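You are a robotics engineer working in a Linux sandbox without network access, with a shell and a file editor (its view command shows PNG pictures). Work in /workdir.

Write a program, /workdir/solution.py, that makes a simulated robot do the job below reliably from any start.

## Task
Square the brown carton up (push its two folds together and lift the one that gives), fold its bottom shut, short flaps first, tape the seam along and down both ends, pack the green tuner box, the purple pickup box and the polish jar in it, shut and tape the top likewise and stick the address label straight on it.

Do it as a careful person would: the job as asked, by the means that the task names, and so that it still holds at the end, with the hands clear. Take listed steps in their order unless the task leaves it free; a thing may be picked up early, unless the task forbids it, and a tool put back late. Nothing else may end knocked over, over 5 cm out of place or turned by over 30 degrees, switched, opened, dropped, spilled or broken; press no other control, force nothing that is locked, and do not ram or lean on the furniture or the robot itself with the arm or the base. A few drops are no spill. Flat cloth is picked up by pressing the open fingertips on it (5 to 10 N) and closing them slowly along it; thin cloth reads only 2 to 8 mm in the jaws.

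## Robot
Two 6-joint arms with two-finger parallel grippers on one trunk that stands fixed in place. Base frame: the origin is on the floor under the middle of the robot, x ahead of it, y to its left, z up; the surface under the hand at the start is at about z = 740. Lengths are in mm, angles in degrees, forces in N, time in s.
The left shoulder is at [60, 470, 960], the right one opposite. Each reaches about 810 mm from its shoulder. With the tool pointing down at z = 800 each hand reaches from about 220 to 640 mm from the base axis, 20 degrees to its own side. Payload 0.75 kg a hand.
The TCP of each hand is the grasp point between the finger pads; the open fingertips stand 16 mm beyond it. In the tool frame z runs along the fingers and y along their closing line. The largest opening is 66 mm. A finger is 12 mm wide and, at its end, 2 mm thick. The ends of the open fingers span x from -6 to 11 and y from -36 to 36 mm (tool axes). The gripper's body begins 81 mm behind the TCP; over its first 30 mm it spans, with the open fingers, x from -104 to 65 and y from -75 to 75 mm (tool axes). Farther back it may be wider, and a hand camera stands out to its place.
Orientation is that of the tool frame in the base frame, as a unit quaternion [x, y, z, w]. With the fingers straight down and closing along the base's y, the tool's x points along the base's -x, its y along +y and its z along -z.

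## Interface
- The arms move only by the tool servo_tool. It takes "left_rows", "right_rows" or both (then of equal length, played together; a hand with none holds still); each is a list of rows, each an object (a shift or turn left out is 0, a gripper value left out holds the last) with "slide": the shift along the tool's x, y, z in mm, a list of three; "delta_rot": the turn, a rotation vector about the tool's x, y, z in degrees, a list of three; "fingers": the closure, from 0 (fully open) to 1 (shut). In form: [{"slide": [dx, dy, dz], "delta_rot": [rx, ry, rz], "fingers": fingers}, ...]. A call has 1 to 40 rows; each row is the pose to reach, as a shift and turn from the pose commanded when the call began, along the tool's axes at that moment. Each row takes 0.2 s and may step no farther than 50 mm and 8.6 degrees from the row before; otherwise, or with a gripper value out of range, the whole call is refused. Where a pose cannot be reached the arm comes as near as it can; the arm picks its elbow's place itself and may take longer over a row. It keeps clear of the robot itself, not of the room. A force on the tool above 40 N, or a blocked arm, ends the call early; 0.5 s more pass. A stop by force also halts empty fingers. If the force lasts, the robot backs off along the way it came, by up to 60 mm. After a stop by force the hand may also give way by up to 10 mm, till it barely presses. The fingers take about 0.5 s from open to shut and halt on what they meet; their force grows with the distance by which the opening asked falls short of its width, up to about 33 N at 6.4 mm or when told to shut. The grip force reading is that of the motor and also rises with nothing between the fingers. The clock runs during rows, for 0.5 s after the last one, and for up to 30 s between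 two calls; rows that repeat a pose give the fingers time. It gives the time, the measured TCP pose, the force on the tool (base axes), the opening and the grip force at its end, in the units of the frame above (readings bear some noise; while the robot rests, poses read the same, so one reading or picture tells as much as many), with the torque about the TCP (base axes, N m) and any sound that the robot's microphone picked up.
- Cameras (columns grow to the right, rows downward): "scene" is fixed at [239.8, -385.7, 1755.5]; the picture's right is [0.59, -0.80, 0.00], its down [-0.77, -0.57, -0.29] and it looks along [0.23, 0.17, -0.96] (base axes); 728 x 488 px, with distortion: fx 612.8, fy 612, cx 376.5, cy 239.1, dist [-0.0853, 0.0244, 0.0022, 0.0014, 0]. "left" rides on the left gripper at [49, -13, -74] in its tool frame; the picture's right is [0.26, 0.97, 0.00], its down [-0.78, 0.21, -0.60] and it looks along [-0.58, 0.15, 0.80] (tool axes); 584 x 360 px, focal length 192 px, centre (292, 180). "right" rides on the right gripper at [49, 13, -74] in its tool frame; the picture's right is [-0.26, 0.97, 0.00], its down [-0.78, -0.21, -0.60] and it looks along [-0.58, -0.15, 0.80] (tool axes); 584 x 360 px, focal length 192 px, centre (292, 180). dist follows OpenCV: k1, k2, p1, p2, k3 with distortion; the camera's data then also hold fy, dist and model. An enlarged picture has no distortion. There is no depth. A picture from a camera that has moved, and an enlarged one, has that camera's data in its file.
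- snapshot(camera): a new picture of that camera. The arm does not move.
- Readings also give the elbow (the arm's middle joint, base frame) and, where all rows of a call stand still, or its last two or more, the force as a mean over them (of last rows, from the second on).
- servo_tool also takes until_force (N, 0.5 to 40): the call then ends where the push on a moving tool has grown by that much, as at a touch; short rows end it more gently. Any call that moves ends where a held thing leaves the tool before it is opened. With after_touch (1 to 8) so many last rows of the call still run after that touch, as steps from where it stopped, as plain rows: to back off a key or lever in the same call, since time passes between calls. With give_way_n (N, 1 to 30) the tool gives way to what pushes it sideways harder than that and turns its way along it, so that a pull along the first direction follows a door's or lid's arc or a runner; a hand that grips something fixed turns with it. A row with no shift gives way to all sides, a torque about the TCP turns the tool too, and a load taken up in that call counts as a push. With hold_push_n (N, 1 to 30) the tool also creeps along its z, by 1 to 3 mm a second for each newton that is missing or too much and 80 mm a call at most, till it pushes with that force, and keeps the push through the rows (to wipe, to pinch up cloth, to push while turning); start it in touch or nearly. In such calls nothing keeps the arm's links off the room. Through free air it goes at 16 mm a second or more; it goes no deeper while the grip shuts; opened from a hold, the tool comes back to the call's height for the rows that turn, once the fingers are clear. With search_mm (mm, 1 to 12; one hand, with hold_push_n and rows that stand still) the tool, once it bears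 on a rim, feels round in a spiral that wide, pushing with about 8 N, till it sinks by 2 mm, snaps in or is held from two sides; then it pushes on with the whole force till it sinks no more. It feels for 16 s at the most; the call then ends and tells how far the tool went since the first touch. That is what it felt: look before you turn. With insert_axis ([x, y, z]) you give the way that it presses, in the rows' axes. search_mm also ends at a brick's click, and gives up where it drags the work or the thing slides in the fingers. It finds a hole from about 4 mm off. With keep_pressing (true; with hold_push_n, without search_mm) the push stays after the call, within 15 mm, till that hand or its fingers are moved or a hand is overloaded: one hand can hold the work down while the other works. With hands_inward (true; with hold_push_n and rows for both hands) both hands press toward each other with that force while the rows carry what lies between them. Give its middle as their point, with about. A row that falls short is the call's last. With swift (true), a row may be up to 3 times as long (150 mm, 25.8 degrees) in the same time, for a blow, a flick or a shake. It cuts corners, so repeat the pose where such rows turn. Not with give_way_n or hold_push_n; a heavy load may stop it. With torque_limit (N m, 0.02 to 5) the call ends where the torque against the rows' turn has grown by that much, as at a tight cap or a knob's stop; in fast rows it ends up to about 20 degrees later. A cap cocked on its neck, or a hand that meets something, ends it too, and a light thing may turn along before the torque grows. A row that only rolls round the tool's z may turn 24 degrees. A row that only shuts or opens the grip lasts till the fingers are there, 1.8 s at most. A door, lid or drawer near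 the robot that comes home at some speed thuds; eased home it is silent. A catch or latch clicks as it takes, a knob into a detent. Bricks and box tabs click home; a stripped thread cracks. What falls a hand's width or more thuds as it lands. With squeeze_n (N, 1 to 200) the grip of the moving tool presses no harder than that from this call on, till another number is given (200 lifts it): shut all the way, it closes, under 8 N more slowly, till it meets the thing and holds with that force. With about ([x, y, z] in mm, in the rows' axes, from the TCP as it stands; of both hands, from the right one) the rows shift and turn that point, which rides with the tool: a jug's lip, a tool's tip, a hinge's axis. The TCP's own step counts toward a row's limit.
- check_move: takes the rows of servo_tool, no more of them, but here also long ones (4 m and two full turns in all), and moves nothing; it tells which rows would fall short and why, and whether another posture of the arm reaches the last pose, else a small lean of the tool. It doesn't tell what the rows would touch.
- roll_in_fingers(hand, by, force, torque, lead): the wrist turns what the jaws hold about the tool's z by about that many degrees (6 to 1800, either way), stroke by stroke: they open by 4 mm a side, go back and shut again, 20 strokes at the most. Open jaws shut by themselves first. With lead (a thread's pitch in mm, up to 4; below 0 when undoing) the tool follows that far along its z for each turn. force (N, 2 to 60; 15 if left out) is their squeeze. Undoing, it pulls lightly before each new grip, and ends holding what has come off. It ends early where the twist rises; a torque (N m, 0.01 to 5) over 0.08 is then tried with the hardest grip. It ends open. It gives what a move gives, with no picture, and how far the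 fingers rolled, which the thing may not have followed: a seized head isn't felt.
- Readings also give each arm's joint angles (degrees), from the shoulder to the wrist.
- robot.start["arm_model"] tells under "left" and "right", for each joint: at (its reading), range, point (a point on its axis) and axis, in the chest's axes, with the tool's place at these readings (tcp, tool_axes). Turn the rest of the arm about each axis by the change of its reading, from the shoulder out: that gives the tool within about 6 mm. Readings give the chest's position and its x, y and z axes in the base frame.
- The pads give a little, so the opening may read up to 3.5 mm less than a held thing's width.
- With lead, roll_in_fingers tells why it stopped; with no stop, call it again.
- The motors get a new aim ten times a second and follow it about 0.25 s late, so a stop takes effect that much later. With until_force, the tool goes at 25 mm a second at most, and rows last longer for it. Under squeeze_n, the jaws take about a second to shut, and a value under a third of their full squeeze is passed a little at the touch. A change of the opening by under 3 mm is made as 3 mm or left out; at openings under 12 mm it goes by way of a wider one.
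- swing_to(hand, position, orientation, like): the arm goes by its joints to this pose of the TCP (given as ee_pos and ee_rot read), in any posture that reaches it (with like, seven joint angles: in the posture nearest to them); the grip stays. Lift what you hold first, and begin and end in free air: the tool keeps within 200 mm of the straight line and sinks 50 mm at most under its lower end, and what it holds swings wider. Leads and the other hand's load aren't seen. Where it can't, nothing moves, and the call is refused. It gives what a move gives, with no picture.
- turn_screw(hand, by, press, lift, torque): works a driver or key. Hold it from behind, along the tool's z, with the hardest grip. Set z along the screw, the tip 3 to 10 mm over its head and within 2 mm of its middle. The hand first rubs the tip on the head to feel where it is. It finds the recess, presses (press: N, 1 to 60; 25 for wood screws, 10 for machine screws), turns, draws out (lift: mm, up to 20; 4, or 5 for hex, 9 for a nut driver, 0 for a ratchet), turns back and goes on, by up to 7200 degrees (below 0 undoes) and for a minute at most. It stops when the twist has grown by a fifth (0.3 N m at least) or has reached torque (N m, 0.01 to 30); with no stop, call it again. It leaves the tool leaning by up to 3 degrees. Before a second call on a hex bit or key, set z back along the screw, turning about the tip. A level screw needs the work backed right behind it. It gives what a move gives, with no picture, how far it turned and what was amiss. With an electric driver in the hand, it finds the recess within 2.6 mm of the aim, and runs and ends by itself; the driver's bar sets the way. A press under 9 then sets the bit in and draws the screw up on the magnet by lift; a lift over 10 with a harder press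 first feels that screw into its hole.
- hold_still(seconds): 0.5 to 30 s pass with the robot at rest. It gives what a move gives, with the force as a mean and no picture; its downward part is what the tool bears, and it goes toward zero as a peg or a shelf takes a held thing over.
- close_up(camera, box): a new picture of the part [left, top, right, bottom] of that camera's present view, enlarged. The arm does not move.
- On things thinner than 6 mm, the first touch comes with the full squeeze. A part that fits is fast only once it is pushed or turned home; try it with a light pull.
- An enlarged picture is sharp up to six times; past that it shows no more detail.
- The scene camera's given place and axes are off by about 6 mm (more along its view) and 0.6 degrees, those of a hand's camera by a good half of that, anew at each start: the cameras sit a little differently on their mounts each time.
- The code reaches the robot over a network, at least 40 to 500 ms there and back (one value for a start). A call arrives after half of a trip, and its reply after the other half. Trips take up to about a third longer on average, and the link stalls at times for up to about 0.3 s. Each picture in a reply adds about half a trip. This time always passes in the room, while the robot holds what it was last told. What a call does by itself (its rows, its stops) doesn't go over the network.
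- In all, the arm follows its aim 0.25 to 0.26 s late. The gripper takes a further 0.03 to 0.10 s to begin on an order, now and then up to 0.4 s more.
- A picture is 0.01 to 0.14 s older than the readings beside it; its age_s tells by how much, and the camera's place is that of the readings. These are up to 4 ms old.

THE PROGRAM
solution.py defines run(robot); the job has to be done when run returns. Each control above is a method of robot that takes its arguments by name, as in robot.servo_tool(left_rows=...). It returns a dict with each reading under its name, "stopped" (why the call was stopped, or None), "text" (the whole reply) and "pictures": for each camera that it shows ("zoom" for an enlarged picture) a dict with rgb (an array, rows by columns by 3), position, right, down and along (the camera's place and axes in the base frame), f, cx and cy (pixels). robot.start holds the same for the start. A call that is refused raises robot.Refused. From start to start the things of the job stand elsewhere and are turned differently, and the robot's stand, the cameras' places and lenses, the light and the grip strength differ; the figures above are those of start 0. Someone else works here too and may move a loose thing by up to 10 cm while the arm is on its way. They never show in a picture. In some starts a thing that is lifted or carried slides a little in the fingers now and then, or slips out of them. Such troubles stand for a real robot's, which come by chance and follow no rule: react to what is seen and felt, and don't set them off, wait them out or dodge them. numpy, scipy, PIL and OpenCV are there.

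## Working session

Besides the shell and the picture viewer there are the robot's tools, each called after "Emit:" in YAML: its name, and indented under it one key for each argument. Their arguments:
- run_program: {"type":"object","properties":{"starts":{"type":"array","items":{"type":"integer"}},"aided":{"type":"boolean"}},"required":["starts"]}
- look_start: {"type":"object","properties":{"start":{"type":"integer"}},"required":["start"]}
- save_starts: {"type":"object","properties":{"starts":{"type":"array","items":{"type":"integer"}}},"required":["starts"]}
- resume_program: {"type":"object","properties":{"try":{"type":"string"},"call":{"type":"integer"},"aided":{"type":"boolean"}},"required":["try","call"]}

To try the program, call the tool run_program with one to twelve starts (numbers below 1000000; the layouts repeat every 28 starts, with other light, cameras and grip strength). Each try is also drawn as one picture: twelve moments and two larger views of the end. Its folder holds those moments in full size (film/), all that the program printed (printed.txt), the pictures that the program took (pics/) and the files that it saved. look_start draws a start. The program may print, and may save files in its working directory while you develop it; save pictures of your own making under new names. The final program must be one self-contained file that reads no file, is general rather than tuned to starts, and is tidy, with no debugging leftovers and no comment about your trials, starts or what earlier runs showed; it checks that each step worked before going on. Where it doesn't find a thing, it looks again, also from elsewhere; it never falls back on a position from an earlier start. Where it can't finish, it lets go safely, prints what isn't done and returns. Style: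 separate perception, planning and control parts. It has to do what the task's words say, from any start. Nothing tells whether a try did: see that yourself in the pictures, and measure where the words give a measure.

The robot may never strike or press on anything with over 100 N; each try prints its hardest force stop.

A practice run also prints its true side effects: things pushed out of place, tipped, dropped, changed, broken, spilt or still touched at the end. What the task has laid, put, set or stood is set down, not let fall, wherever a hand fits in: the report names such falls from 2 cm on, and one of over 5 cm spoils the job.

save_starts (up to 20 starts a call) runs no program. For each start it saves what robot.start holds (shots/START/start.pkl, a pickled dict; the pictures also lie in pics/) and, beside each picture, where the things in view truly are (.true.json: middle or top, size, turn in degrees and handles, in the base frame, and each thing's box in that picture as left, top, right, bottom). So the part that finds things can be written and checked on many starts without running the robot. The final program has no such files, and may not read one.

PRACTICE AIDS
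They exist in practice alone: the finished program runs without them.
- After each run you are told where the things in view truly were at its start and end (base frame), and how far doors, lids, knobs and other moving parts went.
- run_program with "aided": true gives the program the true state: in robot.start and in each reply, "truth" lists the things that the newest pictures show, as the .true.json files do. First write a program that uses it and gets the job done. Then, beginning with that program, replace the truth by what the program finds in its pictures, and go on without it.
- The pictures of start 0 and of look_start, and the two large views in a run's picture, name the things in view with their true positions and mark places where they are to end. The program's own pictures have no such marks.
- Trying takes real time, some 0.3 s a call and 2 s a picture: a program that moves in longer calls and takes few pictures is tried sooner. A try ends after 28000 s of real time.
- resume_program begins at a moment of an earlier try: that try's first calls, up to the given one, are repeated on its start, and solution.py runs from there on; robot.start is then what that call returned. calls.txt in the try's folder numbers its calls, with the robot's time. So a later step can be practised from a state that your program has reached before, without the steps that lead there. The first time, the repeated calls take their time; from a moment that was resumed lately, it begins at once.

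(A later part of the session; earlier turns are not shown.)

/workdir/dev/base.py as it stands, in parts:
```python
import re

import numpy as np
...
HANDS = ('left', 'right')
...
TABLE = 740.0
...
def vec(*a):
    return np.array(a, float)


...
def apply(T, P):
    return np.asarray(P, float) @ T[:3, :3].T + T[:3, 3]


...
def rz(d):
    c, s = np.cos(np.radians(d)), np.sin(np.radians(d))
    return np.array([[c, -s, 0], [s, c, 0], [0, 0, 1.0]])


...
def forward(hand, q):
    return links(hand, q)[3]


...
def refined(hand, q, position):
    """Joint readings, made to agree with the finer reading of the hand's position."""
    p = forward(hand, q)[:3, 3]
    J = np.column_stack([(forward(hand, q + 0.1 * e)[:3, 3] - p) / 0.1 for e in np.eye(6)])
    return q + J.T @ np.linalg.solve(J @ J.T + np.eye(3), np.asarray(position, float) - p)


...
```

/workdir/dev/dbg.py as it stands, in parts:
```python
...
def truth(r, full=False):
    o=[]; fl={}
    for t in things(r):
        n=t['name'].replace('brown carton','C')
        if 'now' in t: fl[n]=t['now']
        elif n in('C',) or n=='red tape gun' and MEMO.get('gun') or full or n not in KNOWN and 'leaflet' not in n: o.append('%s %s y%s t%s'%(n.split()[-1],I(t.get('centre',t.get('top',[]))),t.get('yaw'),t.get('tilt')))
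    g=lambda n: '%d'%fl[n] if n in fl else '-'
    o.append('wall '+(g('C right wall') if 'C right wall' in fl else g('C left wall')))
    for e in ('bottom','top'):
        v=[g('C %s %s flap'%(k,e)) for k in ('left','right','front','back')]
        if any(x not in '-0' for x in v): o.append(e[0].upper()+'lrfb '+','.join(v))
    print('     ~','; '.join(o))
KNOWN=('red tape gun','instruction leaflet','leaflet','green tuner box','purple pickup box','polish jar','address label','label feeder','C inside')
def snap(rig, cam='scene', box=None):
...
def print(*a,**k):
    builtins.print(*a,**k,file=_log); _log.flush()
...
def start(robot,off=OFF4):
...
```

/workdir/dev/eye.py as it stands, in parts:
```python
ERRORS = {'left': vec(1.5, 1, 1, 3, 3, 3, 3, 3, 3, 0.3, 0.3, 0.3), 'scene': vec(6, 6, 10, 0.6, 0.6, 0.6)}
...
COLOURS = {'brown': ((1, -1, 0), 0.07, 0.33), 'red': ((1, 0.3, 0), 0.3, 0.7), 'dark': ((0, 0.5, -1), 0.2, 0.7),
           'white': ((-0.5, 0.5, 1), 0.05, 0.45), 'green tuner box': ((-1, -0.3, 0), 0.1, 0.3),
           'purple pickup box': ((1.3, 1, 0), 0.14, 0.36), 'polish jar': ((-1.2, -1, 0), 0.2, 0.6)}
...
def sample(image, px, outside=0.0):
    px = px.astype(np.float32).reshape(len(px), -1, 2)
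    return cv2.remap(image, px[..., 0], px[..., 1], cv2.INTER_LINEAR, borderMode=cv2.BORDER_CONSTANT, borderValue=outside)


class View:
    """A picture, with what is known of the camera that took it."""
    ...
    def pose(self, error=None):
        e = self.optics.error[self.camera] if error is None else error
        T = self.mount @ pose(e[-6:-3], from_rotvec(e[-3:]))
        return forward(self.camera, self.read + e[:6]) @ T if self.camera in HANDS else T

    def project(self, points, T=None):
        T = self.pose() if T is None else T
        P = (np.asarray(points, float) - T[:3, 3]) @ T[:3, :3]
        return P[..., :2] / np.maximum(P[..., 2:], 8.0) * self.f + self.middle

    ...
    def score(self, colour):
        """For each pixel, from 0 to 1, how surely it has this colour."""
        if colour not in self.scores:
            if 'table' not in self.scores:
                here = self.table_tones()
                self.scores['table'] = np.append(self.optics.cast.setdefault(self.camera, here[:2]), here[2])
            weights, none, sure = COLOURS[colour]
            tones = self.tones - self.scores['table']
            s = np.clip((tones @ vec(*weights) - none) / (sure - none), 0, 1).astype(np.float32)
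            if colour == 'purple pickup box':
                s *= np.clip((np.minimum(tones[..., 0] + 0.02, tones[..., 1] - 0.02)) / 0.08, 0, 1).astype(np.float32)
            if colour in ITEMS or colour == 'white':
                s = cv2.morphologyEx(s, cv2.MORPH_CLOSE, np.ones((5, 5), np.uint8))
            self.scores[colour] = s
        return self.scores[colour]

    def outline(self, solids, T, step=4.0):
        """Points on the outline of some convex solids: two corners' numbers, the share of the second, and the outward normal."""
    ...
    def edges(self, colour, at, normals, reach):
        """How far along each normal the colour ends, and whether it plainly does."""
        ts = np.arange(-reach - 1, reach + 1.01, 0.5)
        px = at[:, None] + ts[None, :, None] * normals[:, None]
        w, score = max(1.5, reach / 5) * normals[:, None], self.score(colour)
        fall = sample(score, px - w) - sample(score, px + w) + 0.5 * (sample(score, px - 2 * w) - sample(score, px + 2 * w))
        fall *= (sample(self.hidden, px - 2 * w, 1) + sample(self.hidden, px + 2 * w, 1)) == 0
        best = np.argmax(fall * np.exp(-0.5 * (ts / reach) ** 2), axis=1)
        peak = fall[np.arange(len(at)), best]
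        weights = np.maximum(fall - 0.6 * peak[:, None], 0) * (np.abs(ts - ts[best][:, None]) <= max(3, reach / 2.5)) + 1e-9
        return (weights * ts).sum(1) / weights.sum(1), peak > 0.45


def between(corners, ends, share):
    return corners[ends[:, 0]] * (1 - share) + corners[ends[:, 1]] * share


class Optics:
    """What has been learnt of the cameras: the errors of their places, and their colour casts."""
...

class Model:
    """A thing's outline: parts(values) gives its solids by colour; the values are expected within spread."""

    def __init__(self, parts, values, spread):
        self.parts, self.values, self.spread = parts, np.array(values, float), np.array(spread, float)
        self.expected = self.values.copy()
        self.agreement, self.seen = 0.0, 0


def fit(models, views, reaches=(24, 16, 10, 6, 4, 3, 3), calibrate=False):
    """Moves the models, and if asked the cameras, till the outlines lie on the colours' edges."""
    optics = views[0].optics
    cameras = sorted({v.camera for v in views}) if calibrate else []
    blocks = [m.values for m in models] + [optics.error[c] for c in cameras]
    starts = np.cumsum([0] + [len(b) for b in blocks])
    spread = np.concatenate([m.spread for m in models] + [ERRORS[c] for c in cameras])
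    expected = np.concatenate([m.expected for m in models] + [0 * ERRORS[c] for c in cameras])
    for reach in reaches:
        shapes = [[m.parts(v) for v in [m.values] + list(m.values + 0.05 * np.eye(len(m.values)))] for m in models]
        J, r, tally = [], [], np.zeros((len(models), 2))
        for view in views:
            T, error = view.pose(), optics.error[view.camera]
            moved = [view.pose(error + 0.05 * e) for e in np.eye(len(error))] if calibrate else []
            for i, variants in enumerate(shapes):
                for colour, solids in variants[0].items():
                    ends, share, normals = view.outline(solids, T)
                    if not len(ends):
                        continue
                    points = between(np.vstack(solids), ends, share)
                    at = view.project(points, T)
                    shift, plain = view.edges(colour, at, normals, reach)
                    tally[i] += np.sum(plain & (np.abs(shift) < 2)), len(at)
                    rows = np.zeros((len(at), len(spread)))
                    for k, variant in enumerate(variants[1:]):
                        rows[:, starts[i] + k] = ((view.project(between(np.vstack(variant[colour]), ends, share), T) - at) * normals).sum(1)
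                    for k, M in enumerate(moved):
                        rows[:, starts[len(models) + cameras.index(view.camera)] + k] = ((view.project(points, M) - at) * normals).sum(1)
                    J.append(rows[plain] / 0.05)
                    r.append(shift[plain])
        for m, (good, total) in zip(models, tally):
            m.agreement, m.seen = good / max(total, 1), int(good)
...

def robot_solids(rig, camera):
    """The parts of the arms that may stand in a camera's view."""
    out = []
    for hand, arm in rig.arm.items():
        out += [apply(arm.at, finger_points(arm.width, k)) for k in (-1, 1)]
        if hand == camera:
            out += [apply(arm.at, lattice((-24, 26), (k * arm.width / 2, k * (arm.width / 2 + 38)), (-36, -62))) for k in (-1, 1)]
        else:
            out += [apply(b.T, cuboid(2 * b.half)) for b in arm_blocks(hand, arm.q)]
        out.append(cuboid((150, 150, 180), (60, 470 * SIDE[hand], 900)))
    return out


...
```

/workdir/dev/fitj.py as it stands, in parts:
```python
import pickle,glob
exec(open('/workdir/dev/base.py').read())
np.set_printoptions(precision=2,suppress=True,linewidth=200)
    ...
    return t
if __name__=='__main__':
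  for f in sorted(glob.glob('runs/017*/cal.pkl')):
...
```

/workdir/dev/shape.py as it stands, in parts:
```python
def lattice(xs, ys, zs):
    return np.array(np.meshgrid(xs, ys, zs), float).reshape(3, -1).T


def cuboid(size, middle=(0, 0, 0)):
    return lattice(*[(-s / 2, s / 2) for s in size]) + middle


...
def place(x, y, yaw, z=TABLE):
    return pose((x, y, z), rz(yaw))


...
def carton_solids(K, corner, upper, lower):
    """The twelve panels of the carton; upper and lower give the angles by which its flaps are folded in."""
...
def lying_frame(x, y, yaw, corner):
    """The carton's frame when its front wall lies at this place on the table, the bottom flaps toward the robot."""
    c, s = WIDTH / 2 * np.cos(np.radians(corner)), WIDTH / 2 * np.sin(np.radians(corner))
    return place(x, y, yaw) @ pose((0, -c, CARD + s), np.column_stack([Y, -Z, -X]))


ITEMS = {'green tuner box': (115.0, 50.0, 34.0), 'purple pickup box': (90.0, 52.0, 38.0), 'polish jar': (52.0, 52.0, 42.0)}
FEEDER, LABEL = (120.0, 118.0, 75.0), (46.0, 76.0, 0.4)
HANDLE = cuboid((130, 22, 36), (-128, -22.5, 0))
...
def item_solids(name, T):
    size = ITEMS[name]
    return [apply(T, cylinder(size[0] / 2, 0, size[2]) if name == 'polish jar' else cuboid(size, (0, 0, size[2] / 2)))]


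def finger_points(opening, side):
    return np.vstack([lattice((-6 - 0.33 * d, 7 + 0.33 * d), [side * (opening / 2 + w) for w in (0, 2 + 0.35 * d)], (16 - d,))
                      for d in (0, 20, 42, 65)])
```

```bash
cd /workdir; ls runs/050_start4 runs/050_start4/pics | head -70; python3 - <<'E'
import pickle,numpy as np,cv2
v,tr=pickle.load(open('runs/050_start4/views.pkl','rb'))
ims=[]
for c,p,read,hid in v:
    if c=='scene': continue
    im=p['rgb'][...,:3].copy(); im[hid>0]=(im[hid>0]*0.6+np.array([0,0,100])).astype(np.uint8)
    ims.append(im)
ims=np.array(ims)
M=np.vstack([np.hstack(list(ims[i:i+3])) for i in range(0,12,3)])
cv2.imwrite('tmp/m.jpg',M[...,::-1])
E
```

```text
runs/050_start4:
calls.txt
film
film.png
log.txt
pics
printed.txt
solution.py
states.pkl
views.pkl

runs/050_start4/pics:
000_left.json
000_left.png
000_right.json
000_right.png
000_scene.json
000_scene.png
004_left.json
004_left.png
005_right.json
005_right.png
006_scene.json
006_scene.png
010_left.json
010_left.png
011_right.json
011_right.png
016_left.json
016_left.png
017_right.json
017_right.png
022_left.json
022_left.png
023_right.json
023_right.png
029_left.json
029_left.png
030_right.json
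030_right.png
034_left.json
034_left.png
035_right.json
035_right.png
036_scene.json
036_scene.png
```

View /workdir/tmp/m.jpg

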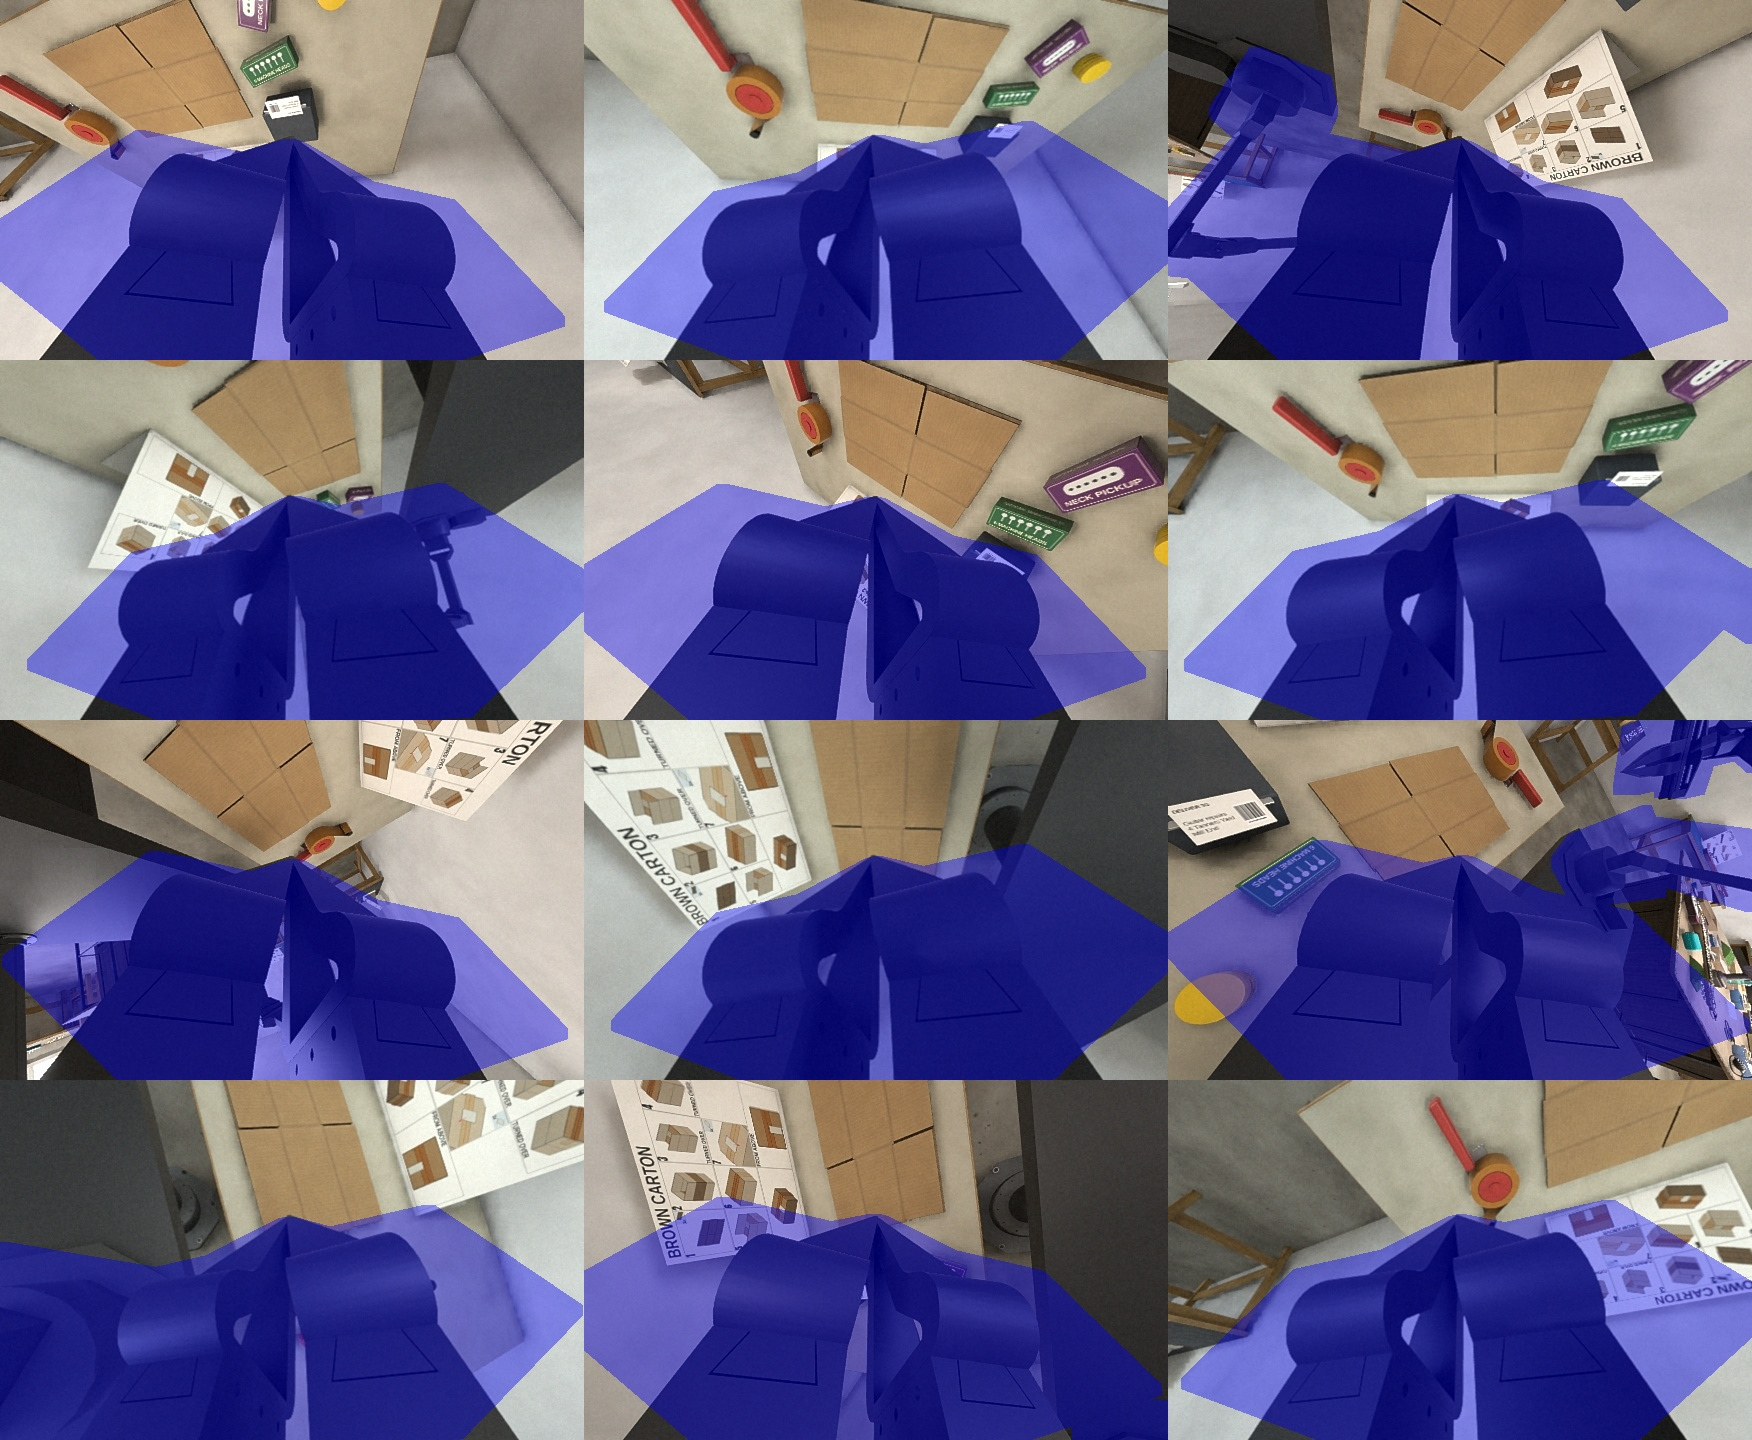

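```bash
cd /workdir; cat > dev/find.py <<'E'
def flat_parts(v):
    return {'brown': carton_solids(lying_frame(*v, 2.0), 2.0, (0,) * 4, (0,) * 4)}


def gun_frame(v):
    return place(*v[:3], TABLE + 29.0)


def gun_parts(v):
    return {'red': [apply(gun_frame(v), HANDLE)]}


def item_parts(name, z):
    return lambda v: {name: item_solids(name, place(*v, z))}


def feeder_parts(v):
    T = place(*v)
    label = apply(T, cuboid(LABEL, (-60, 0, FEEDER[2])))
    return {'white': [label]}
E
cat > dev/t1.py <<'E'
import sys,pickle,time
for f in 'base shape geo eye find'.split(): exec(open('/workdir/dev/%s.py'%f).read())
np.set_printoptions(precision=1,suppress=True,linewidth=200)
def load(d):
    raw,tr=pickle.load(open(d+'/views.pkl','rb')); o=Optics(); V=[]
    for c,p,read,hid in raw:
        v=View(c,p,read,o); v.hidden=hid; V.append(v)
    return V,tr,o
def draw(V,models,name='/workdir/tmp/m.jpg',rows=200,cols=3):
    ims=[]
    for v in V:
        im=v.rgb.copy()
        if v.camera=='scene': continue
        T=v.pose()
        for m in models:
            for col,sol in m.parts(m.values).items():
                e,s,n=v.outline(sol,T)
                if len(e):
                    at=v.project(between(np.vstack(sol),e,s),T); sh,pl=v.edges(col,at,n,3)
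                    for p,k,d in zip(at,pl,sh): im[int(round(p[1]))%360,int(round(p[0]))%584]=(0,255,0) if k and abs(d)<1 else (0,0,255) if k else (255,0,0)
        ims.append(im[:rows])
    while len(ims)%cols: ims.append(0*ims[0])
    cv2.imwrite(name,np.vstack([np.hstack(ims[i:i+cols]) for i in range(0,len(ims),cols)])[...,::-1],[1,93])
def true_models(tr):
    c=tr['brown carton']; M={'carton':Model(flat_parts,(*c['centre'][:2],c['yaw']+90),(300,300,60))}
    g=tr['red tape gun']; M['gun']=Model(gun_parts,(*(np.array(g['centre'])+rz(g['yaw'])@vec(36,8,0))[:2],g['yaw']),(300,300,60))
    for n in ITEMS: M[n]=Model(item_parts(n,TABLE),(*tr[n]['centre'][:2],tr[n]['yaw']),(300,300,60))
    f=tr['label feeder']; M['label']=Model(feeder_parts,(*f['centre'][:2],f['yaw']+90),(300,300,60))
    return M
if __name__=='__main__':
  for s in sys.argv[1:]:
    V,tr,o=load('/workdir/runs/050_start'+s); M=true_models(tr); t=time.time()
    fit([M['carton']],V,(36,24,16,10,6,4),True)
    fit(list(M.values()),V,(10,6,4,3,3),True)
    print('start',s,'t %.1f'%(time.time()-t))
    for k,m in M.items(): print('  ',k,m.values-m.expected,'%.2f'%m.agreement,m.seen)
    for c,e in o.error.items(): print('  ',c,e)
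    if s==sys.argv[1]: draw(V,M.values())
E
python3 dev/t1.py 4 18 26 9
```

```text
start 4 t 1.0
   carton [ 6.2 -7.2 -0.9] 0.99 2205
   gun [ 5.3 -9.5 -2.1] 0.57 218
   green tuner box [10.2 -5.3 -1.6] 0.92 269
   purple pickup box [ 9.2 -3.8 -0.9] 0.94 203
   polish jar [11.7 -2.9 -7. ] 0.83 69
   label [11.4 -7.6 -1.2] 0.97 141
   left [ 2.3  0.4 -0.5 -2.9 -4.4  2.3  2.1  2.  -2.3  0.  -0.1 -0.1]
   scene [-1.7  2.  -1.9 -0.1  0.5  0.5]
   right [-0.7  0.1  0.  -0.7 -0.1 -3.3 -1.6  3.6 -1.7 -0.2 -0.1 -0.1]
start 18 t 1.0
   carton [-0.9  1.1 -0.1] 0.89 1974
   gun [-4.1 12.4  7. ] 0.60 150
   green tuner box [-0.2  5.2  0.3] 0.91 247
   purple pickup box [-1.6  2.8  0.2] 0.79 307
   polish jar [ 0.3  3.2 -1.7] 0.84 172
   label [-0.7  2.2  0.2] 0.99 294
   left [ 0.7 -0.1  0.2 -2.  -0.4  4.8  1.1  1.5 -1.2  0.2  0.3  0.1]
   scene [ 3.9  3.  -3.9  0.3 -0.1  0.3]
   right [-0.2  0.3 -0.   0.6 -0.4 -1.7  2.2 -0.3 -6.   0.1  0.3  0.2]
start 26 t 1.0
   carton [-1.6 -2.6 -0.6] 0.99 2206
   gun [-4.  -0.8  0.5] 0.61 202
   green tuner box [ 0.6 -0.   0.1] 0.87 352
   purple pickup box [-1.7 -0.3  0.6] 0.97 353
   polish jar [ 0.3  0.7 30. ] 0.94 234
   label [ 0.5 -1.9 -0.6] 0.99 137
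   left [ 0.1 -0.3  0.2  0.9 -0.6  5.  -1.1 -2.  -0.7  0.1 -0.1 -0.1]
   scene [ -2.6  -4.8 -20.6   0.8   0.7   0.2]
   right [-0.8  0.3 -0.   0.8  0.6 -3.2 -3.1  1.4 -1.3 -0.2 -0.3 -0.2]
start 9 t 0.9
   carton [-6.1 -2.4 -0.2] 0.99 2420
   gun [-4.2 -4.1 -1.1] 0.59 193
   green tuner box [-3.   0.7 -1.7] 0.75 235
   purple pickup box [-5.1  1.5 -0.9] 0.94 271
   polish jar [-4.8  3.1 -3.8] 0.84 99
   label [-5.1 -1.4 -0.1] 1.00 171
   left [-0.9 -0.8  0.7  3.1  0.8 -5.9  1.6 -1.9 -3.8 -0.1 -0.1  0. ]
   scene [ -0.2   1.9 -19.6   0.   -0.1   1. ]
   right [-0.7  0.3 -0.3  0.8  2.4 -1.9  2.6  2.2 -5.1  0.   0.3  0.2]
```

View /workdir/tmp/m.jpg

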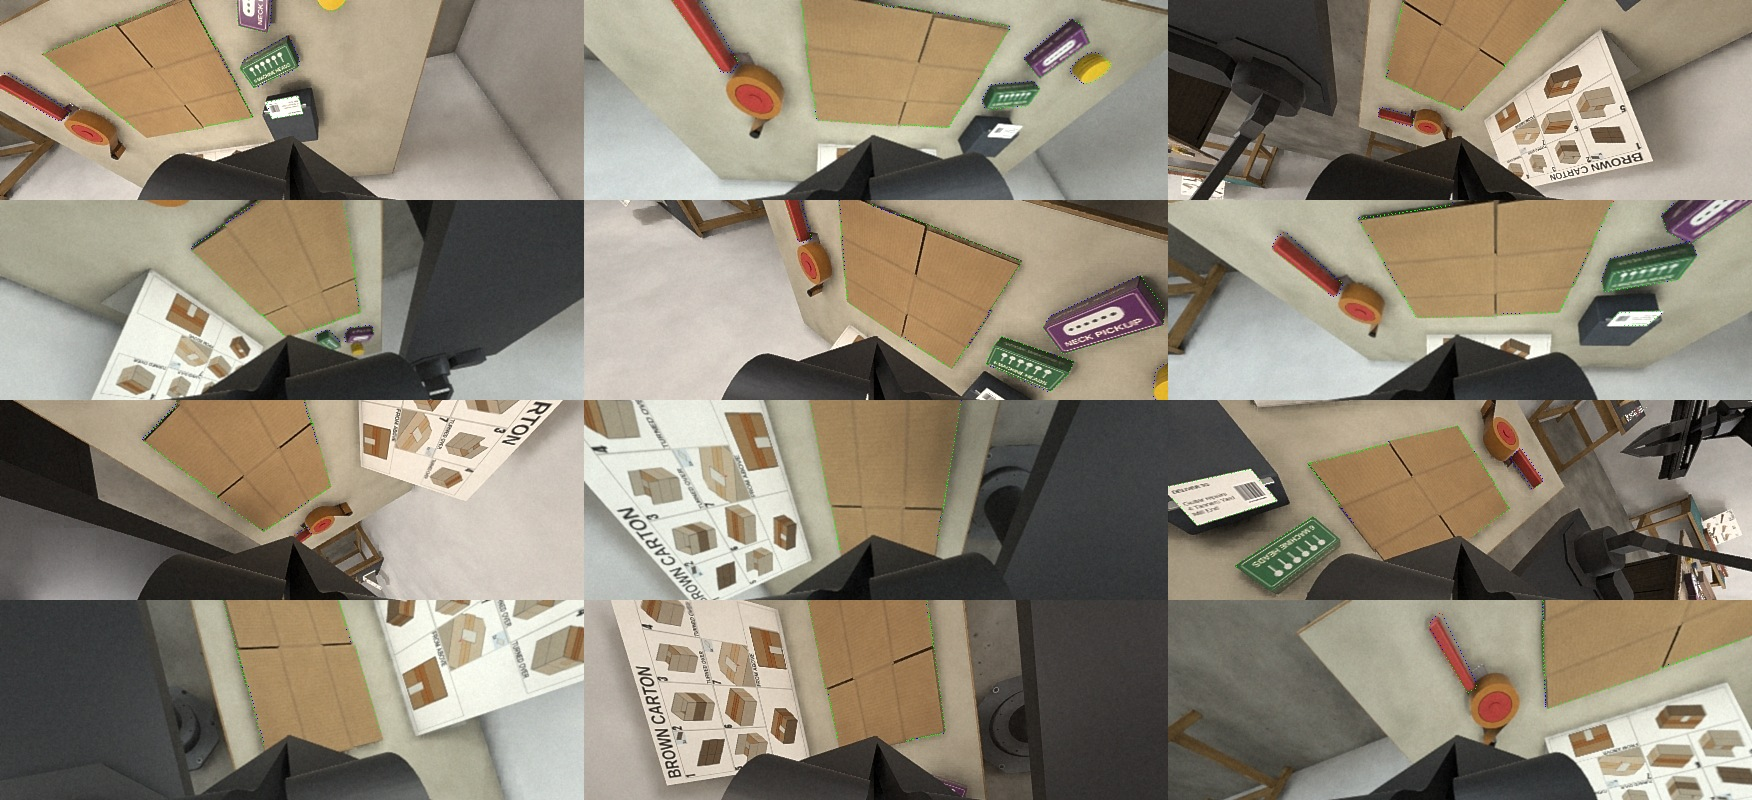

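```bash
cd /workdir; cat > dev/t2.py <<'E'
exec(open('/workdir/dev/t1.py').read().split("if __name__")[0])
ims=[]
for s in (0,1,2,3):
  row=[]
  d=pickle.load(open('/workdir/shots/%d/start.pkl'%s,'rb'))
  for h in HANDS:
    q=refined(h,np.delete(np.array(d[h+'_joint angles'],float),2),d[h+'_ee_pos'])
    v=View(h,d['pictures'][h],q,Optics()); im=cv2.resize(v.rgb[110:360,120:470],None,fx=2,fy=2,interpolation=cv2.INTER_CUBIC)
    im=(255*(im/255.)**0.6).astype(np.uint8)
    for k in (-1,1):
        for p in v.project(finger_points(66,k),v.mount): cv2.circle(im,(int((p[0]-120)*2+.5),int((p[1]-110)*2+.5)),2,(255,0,0),-1)
    row.append(im); print(h,v.mount[:3,3],v.f,v.middle)
  ims.append(np.hstack(row))
cv2.imwrite('/workdir/tmp/m.jpg',np.vstack(ims[:2])[...,::-1])
E
python3 dev/t2.py
```

```text
left [ 48.8 -13.9 -72.8] [191.8 191.8] [291.5 179.5]
right [ 49.6  13.5 -74.5] [191.8 191.8] [291.5 179.5]
left [ 47.9 -12.7 -73.1] [191.8 191.8] [291.5 179.5]
right [ 48.9  12.3 -74.3] [191.8 191.8] [291.5 179.5]
left [ 49.4 -12.3 -72.9] [191.8 191.8] [291.5 179.5]
right [ 47.8  13.5 -74.3] [191.8 191.8] [291.5 179.5]
left [ 48.7 -11.6 -72.9] [191.8 191.8] [291.5 179.5]
right [ 47.8  12.3 -74.6] [191.8 191.8] [291.5 179.5]
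```

View /workdir/tmp/m.jpg

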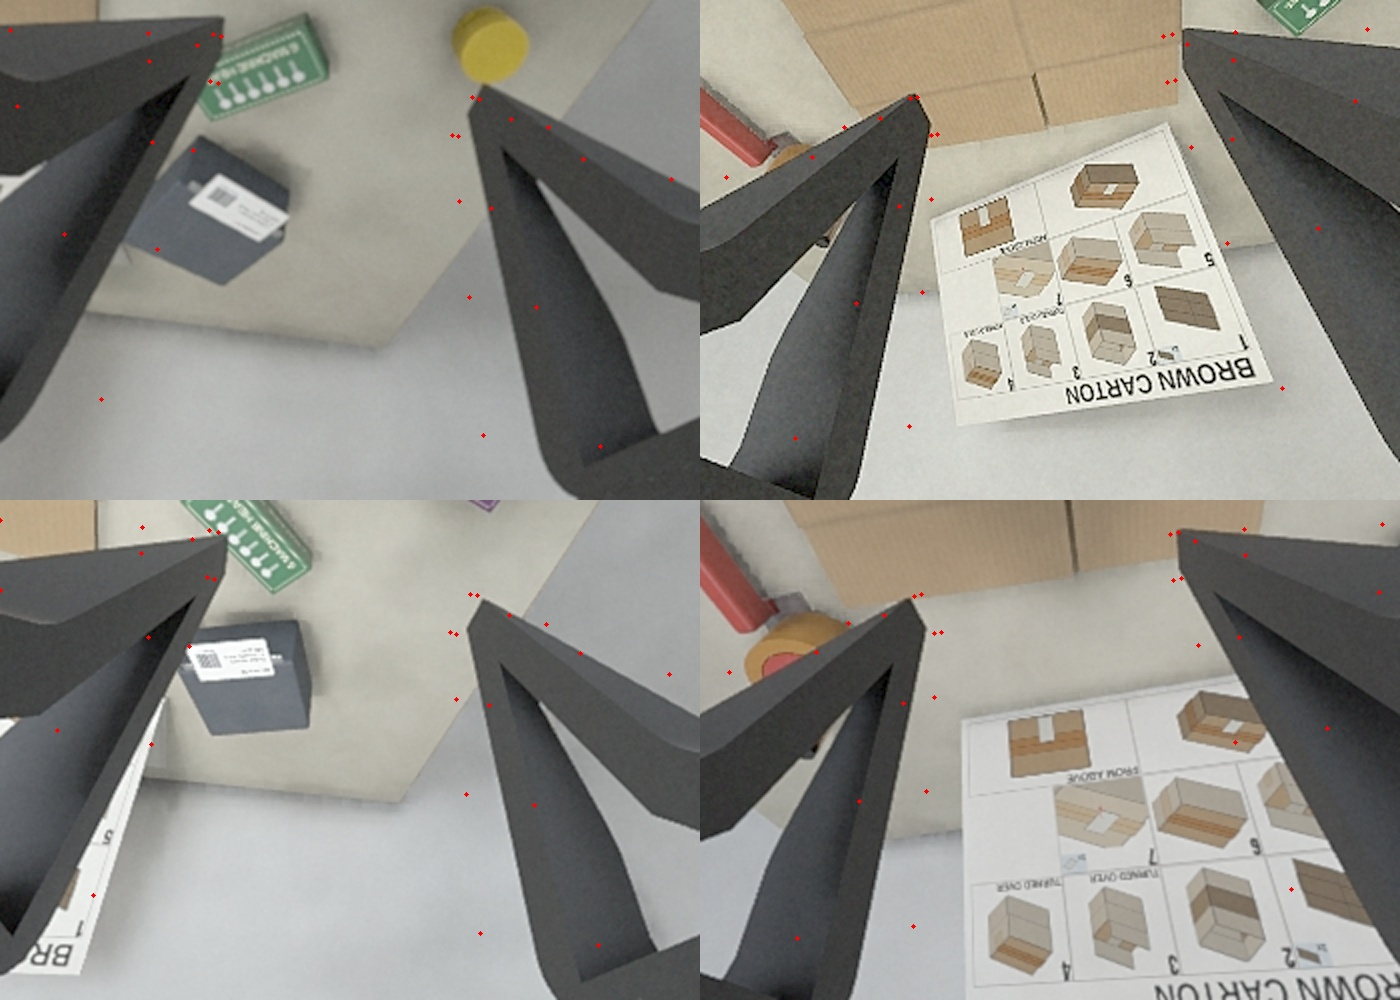

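```bash
cd /workdir; python3 - <<'E'
s=open('dev/eye.py').read()
s=s.replace("""        return forward(self.camera, self.read + e[:6]) @ T if self.camera in HANDS else T
""","""        return T if self.read is None else forward(self.camera, self.read + e[:6]) @ T

    def from_tool(self):
        \"\"\"The same picture, for things that are given in the tool frame.\"\"\"
        view = copy.copy(self)
        view.read, view.hidden = None, np.zeros_like(self.hidden)
        return view
""")
s=s.replace("""            self.scores[colour] = s
        return self.scores[colour]
""","""            self.scores[colour] = s
        return self.scores[colour]
""")
s=s.replace("""        return (weights * ts).sum(1) / weights.sum(1), peak > 0.45
""","""        shift = (weights * ts).sum(1) / weights.sum(1)
        if reach <= 4:
            for _ in range(2):
                tones = sample(self.tones, at[:, None] + (shift[:, None] + np.arange(-3, 3.1, 0.5))[..., None] * normals[:, None])
                level = np.exp(tones[..., 2]) if colour in ('dark', 'white') else tones @ vec(*COLOURS[colour][0])
                inside, outside = level[:, :2].mean(1, keepdims=True), level[:, -2:].mean(1, keepdims=True)
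                share = np.clip((level[:, 2:-2] - outside) / (inside - outside + 1e-9), -0.2, 1.2)
                shift = shift + np.clip(4.5 * (share.mean(1) - 0.5), -1, 1)
        return shift, peak > 0.45
""")
a=s.index("class Model:"); b=s.index("def robot_solids")
s=s[:a]+'''class Model:
    """A thing in some views: parts(values) gives its solids by colour; the values are expected within spread."""

    def __init__(self, parts, values, spread, views):
        self.parts, self.views = parts, views
        self.values, self.spread = np.array(values, float), np.array(spread, float)
        self.expected = self.values.copy()
        self.agreement, self.seen = 0.0, 0

    def measure(self, reach, calibrate):
        """For each view: how far the edges lie off the outline, and how that changes with the values and the camera's errors."""
        variants = [self.parts(v) for v in [self.values] + list(self.values + 0.05 * np.eye(len(self.values)))]
        good = total = 0
        for view in self.views:
            T, error = view.pose(), view.optics.error[view.camera]
            moved = [view.pose(error + 0.05 * e) for e in np.eye(len(error))] if calibrate else []
            for colour, solids in variants[0].items():
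                ends, share, normals = view.outline(solids, T)
                if len(ends):
                    points = between(np.vstack(solids), ends, share)
                    at = view.project(points, T)
                    shift, plain = view.edges(colour, at, normals, reach)
                    good, total = good + np.sum(plain & (np.abs(shift) < 2)), total + len(at)
                    others = [view.project(between(np.vstack(v[colour]), ends, share), T) for v in variants[1:]]
                    others += [view.project(points, M) for M in moved]
                    yield view.camera, shift[plain], ((np.array(others) - at) * normals).sum(2).T[plain] / 0.05
        self.agreement, self.seen = good / max(total, 1), int(good)


def fit(models, reaches=(24, 16, 10, 6, 4, 3, 3), optics=None):
    """Moves the models, and the cameras of the optics if given, till the outlines lie on the colours' edges."""
    cameras = list(ERRORS) if optics else []
    blocks = [m.values for m in models] + [optics.error[c] for c in cameras]
    starts = np.cumsum([0] + [len(b) for b in blocks])
    spread = np.concatenate([m.spread for m in models] + [ERRORS[c] for c in cameras])
    expected = np.concatenate([m.expected for m in models] + [0 * ERRORS[c] for c in cameras])
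    for reach in reaches:
        J, r = [np.zeros((0, len(spread)))], [np.zeros(0)]
        for i, model in enumerate(models):
            for camera, shift, change in model.measure(reach, bool(optics)):
                columns = [i] + ([len(models) + cameras.index(camera)] if optics else [])
                J.append(np.zeros((len(shift), len(spread))))
                J[-1][:, np.concatenate([np.arange(starts[k], starts[k + 1]) for k in columns])] = change
                r.append(shift)
        J, r, step = np.vstack(J), np.concatenate(r), np.zeros(len(spread))
        for scale in (reach, reach / 2, reach / 4, reach / 4):
            w = 1 / (1 + ((r - J @ step) / scale) ** 2) ** 2 / (0.8 * reach) ** 2
            step = np.linalg.solve(J.T @ (J * w[:, None]) + np.diag(spread ** -2.0),
                                   J.T @ (w * r) + (expected - np.concatenate(blocks)) / spread ** 2)
        for block, first in zip(blocks, starts):
            block += step[first:first + len(block)]


'''+s[b:]
open('dev/eye.py','w').write(s)
s=open('dev/base.py').read().replace("import re\n","import copy\nimport re\n"); open('dev/base.py','w').write(s)
E
cat > dev/t2.py <<'E'
exec(open('/workdir/dev/t1.py').read().split("if __name__")[0])
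def wedge(v):
    x0,x1,z0,y0,a,b,c,th=v
    return {'dark':[np.vstack([lattice((x0-a*d/30,x1+b*d/30),[k*(33+y0+w) for w in (0,th+c*d/30)],(z0-d,)) for d in (0,36)]) for k in (-1,1)]}
V=[]
for s in range(28):
  d=pickle.load(open('/workdir/shots/%d/start.pkl'%s,'rb'))
  for h in HANDS:
    q=refined(h,np.delete(np.array(d[h+'_joint angles'],float),2),d[h+'_ee_pos'])
    v=View(h,d['pictures'][h],q,Optics()); v.hidden[115:]=1; v.score('dark'); V.append(v.from_tool())
val=vec(-6,7,16,0,10,10,10.5,2)
for it in range(5):
    for v in V:
        m=Model(lambda _:wedge(val),(),(),[v]); fit([m],(16,10,6,4,3) if it==0 else (4,3),v.optics); v.ag=m.agreement
    for h in HANDS:
        E=np.array([v.optics.error[h][6:] for v in V if v.camera==h]); print(h,E.mean(0),E.std(0))
    mean=np.mean([v.optics.error[v.camera][6:9]*(1,1,1) for v in V],0)
    for h in HANDS:
        mean=np.mean([v.optics.error[h] for v in V if v.camera==h],0)
        for v in V:
            if v.camera==h: v.optics.error[h]-=mean
    m=Model(wedge,val,(3,3,1,3,9,9,9,1),V); fit([m],(6,4,3,3)); val=m.values; print(val,m.agreement)
print(np.array([v.ag for v in V])*10)
ims=[]
for v in V[:4]:
    im=cv2.resize(v.rgb[110:300,120:470],None,fx=2,fy=2,interpolation=cv2.INTER_CUBIC); im=(255*(im/255.)**0.6).astype(np.uint8); sol=wedge(val)['dark']
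    e,s,n=v.outline(sol,v.pose()); at=v.project(between(np.vstack(sol),e,s)); sh,pl=v.edges('dark',at,n,3)
    for p,k,d in zip(at,pl,sh): cv2.circle(im,(int((p[0]-120)*2+1),int((p[1]-110)*2+1)),1,(0,255,0) if k and abs(d)<.7 else (0,0,255) if k else (255,0,0),-1)
    ims.append(im)
cv2.imwrite('/workdir/tmp/m.jpg',np.vstack([np.hstack(ims[:2]),np.hstack(ims[2:])])[...,::-1])
E
python3 dev/t2.py
```

```text
left [-0.5  0.5  0.7 -0.  -0.   0. ] [1.3 1.9 0.9 0.  0.  0. ]
right [ 0.2 -0.4  0.8  0.   0.   0. ] [0.9 1.5 0.8 0.  0.  0. ]
[ 0.7  9.1 14.5 -0.2 10.5  7.7 10.1  2.1] 0.27044669141174965
left [-0.3  0.4  0.4 -0.  -0.  -0. ] [1.9 2.1 1.5 0.  0.  0.1]
right [-0.2 -0.6  0.1 -0.   0.   0. ] [1.4 1.6 1.2 0.  0.  0. ]
[-0.8 10.1 14.7 -0.1  6.3  6.8 11.3  1.5] 0.3659961064243997
left [-0.2 -0.2  0.7 -0.  -0.  -0. ] [2.1 2.1 1.9 0.  0.  0.1]
right [-0.3 -1.3  0.4  0.  -0.   0. ] [1.7 1.4 2.  0.  0.  0.1]
[-0.4 10.2 15.3 -0.3  5.6  6.6 11.6  1.1] 0.3989085584986024
left [-0.  -0.1  0.4 -0.  -0.   0. ] [2.1 2.1 2.3 0.  0.  0.1]
right [-0.4 -1.2 -0.   0.  -0.   0. ] [1.7 1.5 2.2 0.  0.  0.1]
[-0.8 10.1 15.5 -0.2  5.1  6.7 11.3  0.9] 0.4110586648685098
left [ 0.  -0.1  0.4 -0.  -0.   0. ] [2.1 2.  2.6 0.  0.  0.1]
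right [-0.5 -1.2 -0.1  0.  -0.   0. ] [1.7 1.5 2.3 0.  0.  0.1]
[-0.9 10.1 15.4 -0.2  4.9  6.7 11.4  0.8] 0.4134537611215961
[5.9 4.6 6.  4.1 4.7 5.1 4.9 5.6 5.3 6.1 6.  5.3 5.7 2.5 6.2 6.1 5.7 5.9 6.3 5.7 6.5 5.7 4.8 5.8 3.3 6.  5.3 6.1 6.1 5.9 6.2 6.3 5.9 6.4 6.2 5.5 5.9 5.9 5.2 5.  6.  5.9 6.  5.6 5.8 5.6 6.  5.7 6.1
 5.4 5.1 4.2 5.8 6.2 5.3 6. ]
```

View /workdir/tmp/m.jpg

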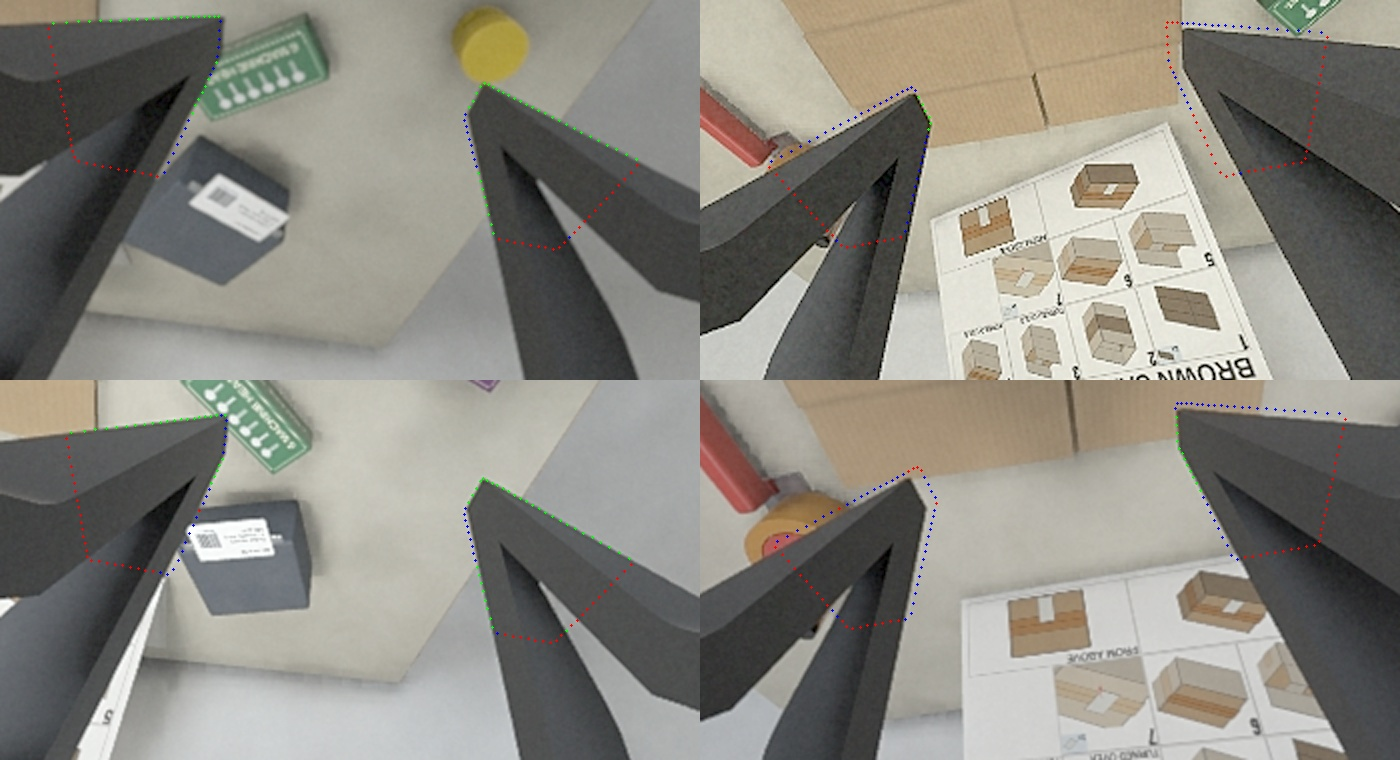

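```bash
cd /workdir; sed -i 's/(16,10,6,4,3) if it==0 else (4,3)/(12,12,8,8,6,4,3,3)/; s/range(5)/range(4)/; s/^val=.*/val=vec(-2,10,16,0,6,7,11,1); ERRORS["left"][8]=6/' dev/t2.py; python3 dev/t2.py
```

```text
left [-0.4 -1.4  3.3 -0.  -0.  -0. ] [2.1 1.7 3.6 0.  0.  0.1]
right [-0.1 -2.5  3.   0.  -0.   0.1] [1.7 1.3 3.3 0.  0.  0.1]
[-0.5 10.3 15.2 -0.3  5.   6.7 11.5  0.7] 0.4214709051724138
left [-0.  -0.2  0.7 -0.  -0.   0. ] [2.2 1.8 4.  0.  0.  0.1]
right [-0.6 -1.4  0.5  0.   0.   0. ] [1.8 1.5 3.9 0.  0.  0.1]
[-1.  10.3 15.1 -0.1  4.5  6.7 11.3  0.6] 0.4403025391680173
left [ 0.  -0.1  0.4 -0.  -0.   0. ] [2.2 1.8 3.9 0.  0.  0.1]
right [-0.6 -1.2  0.2  0.   0.   0. ] [1.8 1.5 3.9 0.  0.  0.1]
[-1.1 10.4 15.1 -0.1  4.6  6.6 11.6  0.5] 0.4419606786964719
left [ 0.  -0.1  0.3 -0.  -0.   0. ] [2.2 1.8 3.9 0.  0.  0.1]
right [-0.6 -1.2  0.2  0.   0.   0. ] [1.8 1.5 3.9 0.  0.  0.1]
[-0.7 10.4 14.8  0.7  5.9  6.8 12.  -1.1] 0.43920292801952016
[5.9 6.5 6.  5.7 5.1 5.  6.2 5.6 5.2 6.2 5.9 5.5 5.6 6.4 6.5 6.4 5.6 5.6 6.2 5.6 6.5 6.  5.2 5.9 6.  6.1 5.4 5.9 5.9 5.9 6.3 6.2 6.1 6.5 6.2 5.8 5.9 5.8 5.1 5.8 6.5 6.  6.1 5.5 6.1 5.8 5.9 5.8 6.1
 6.  6.1 6.3 5.8 6.  5.3 6. ]
```

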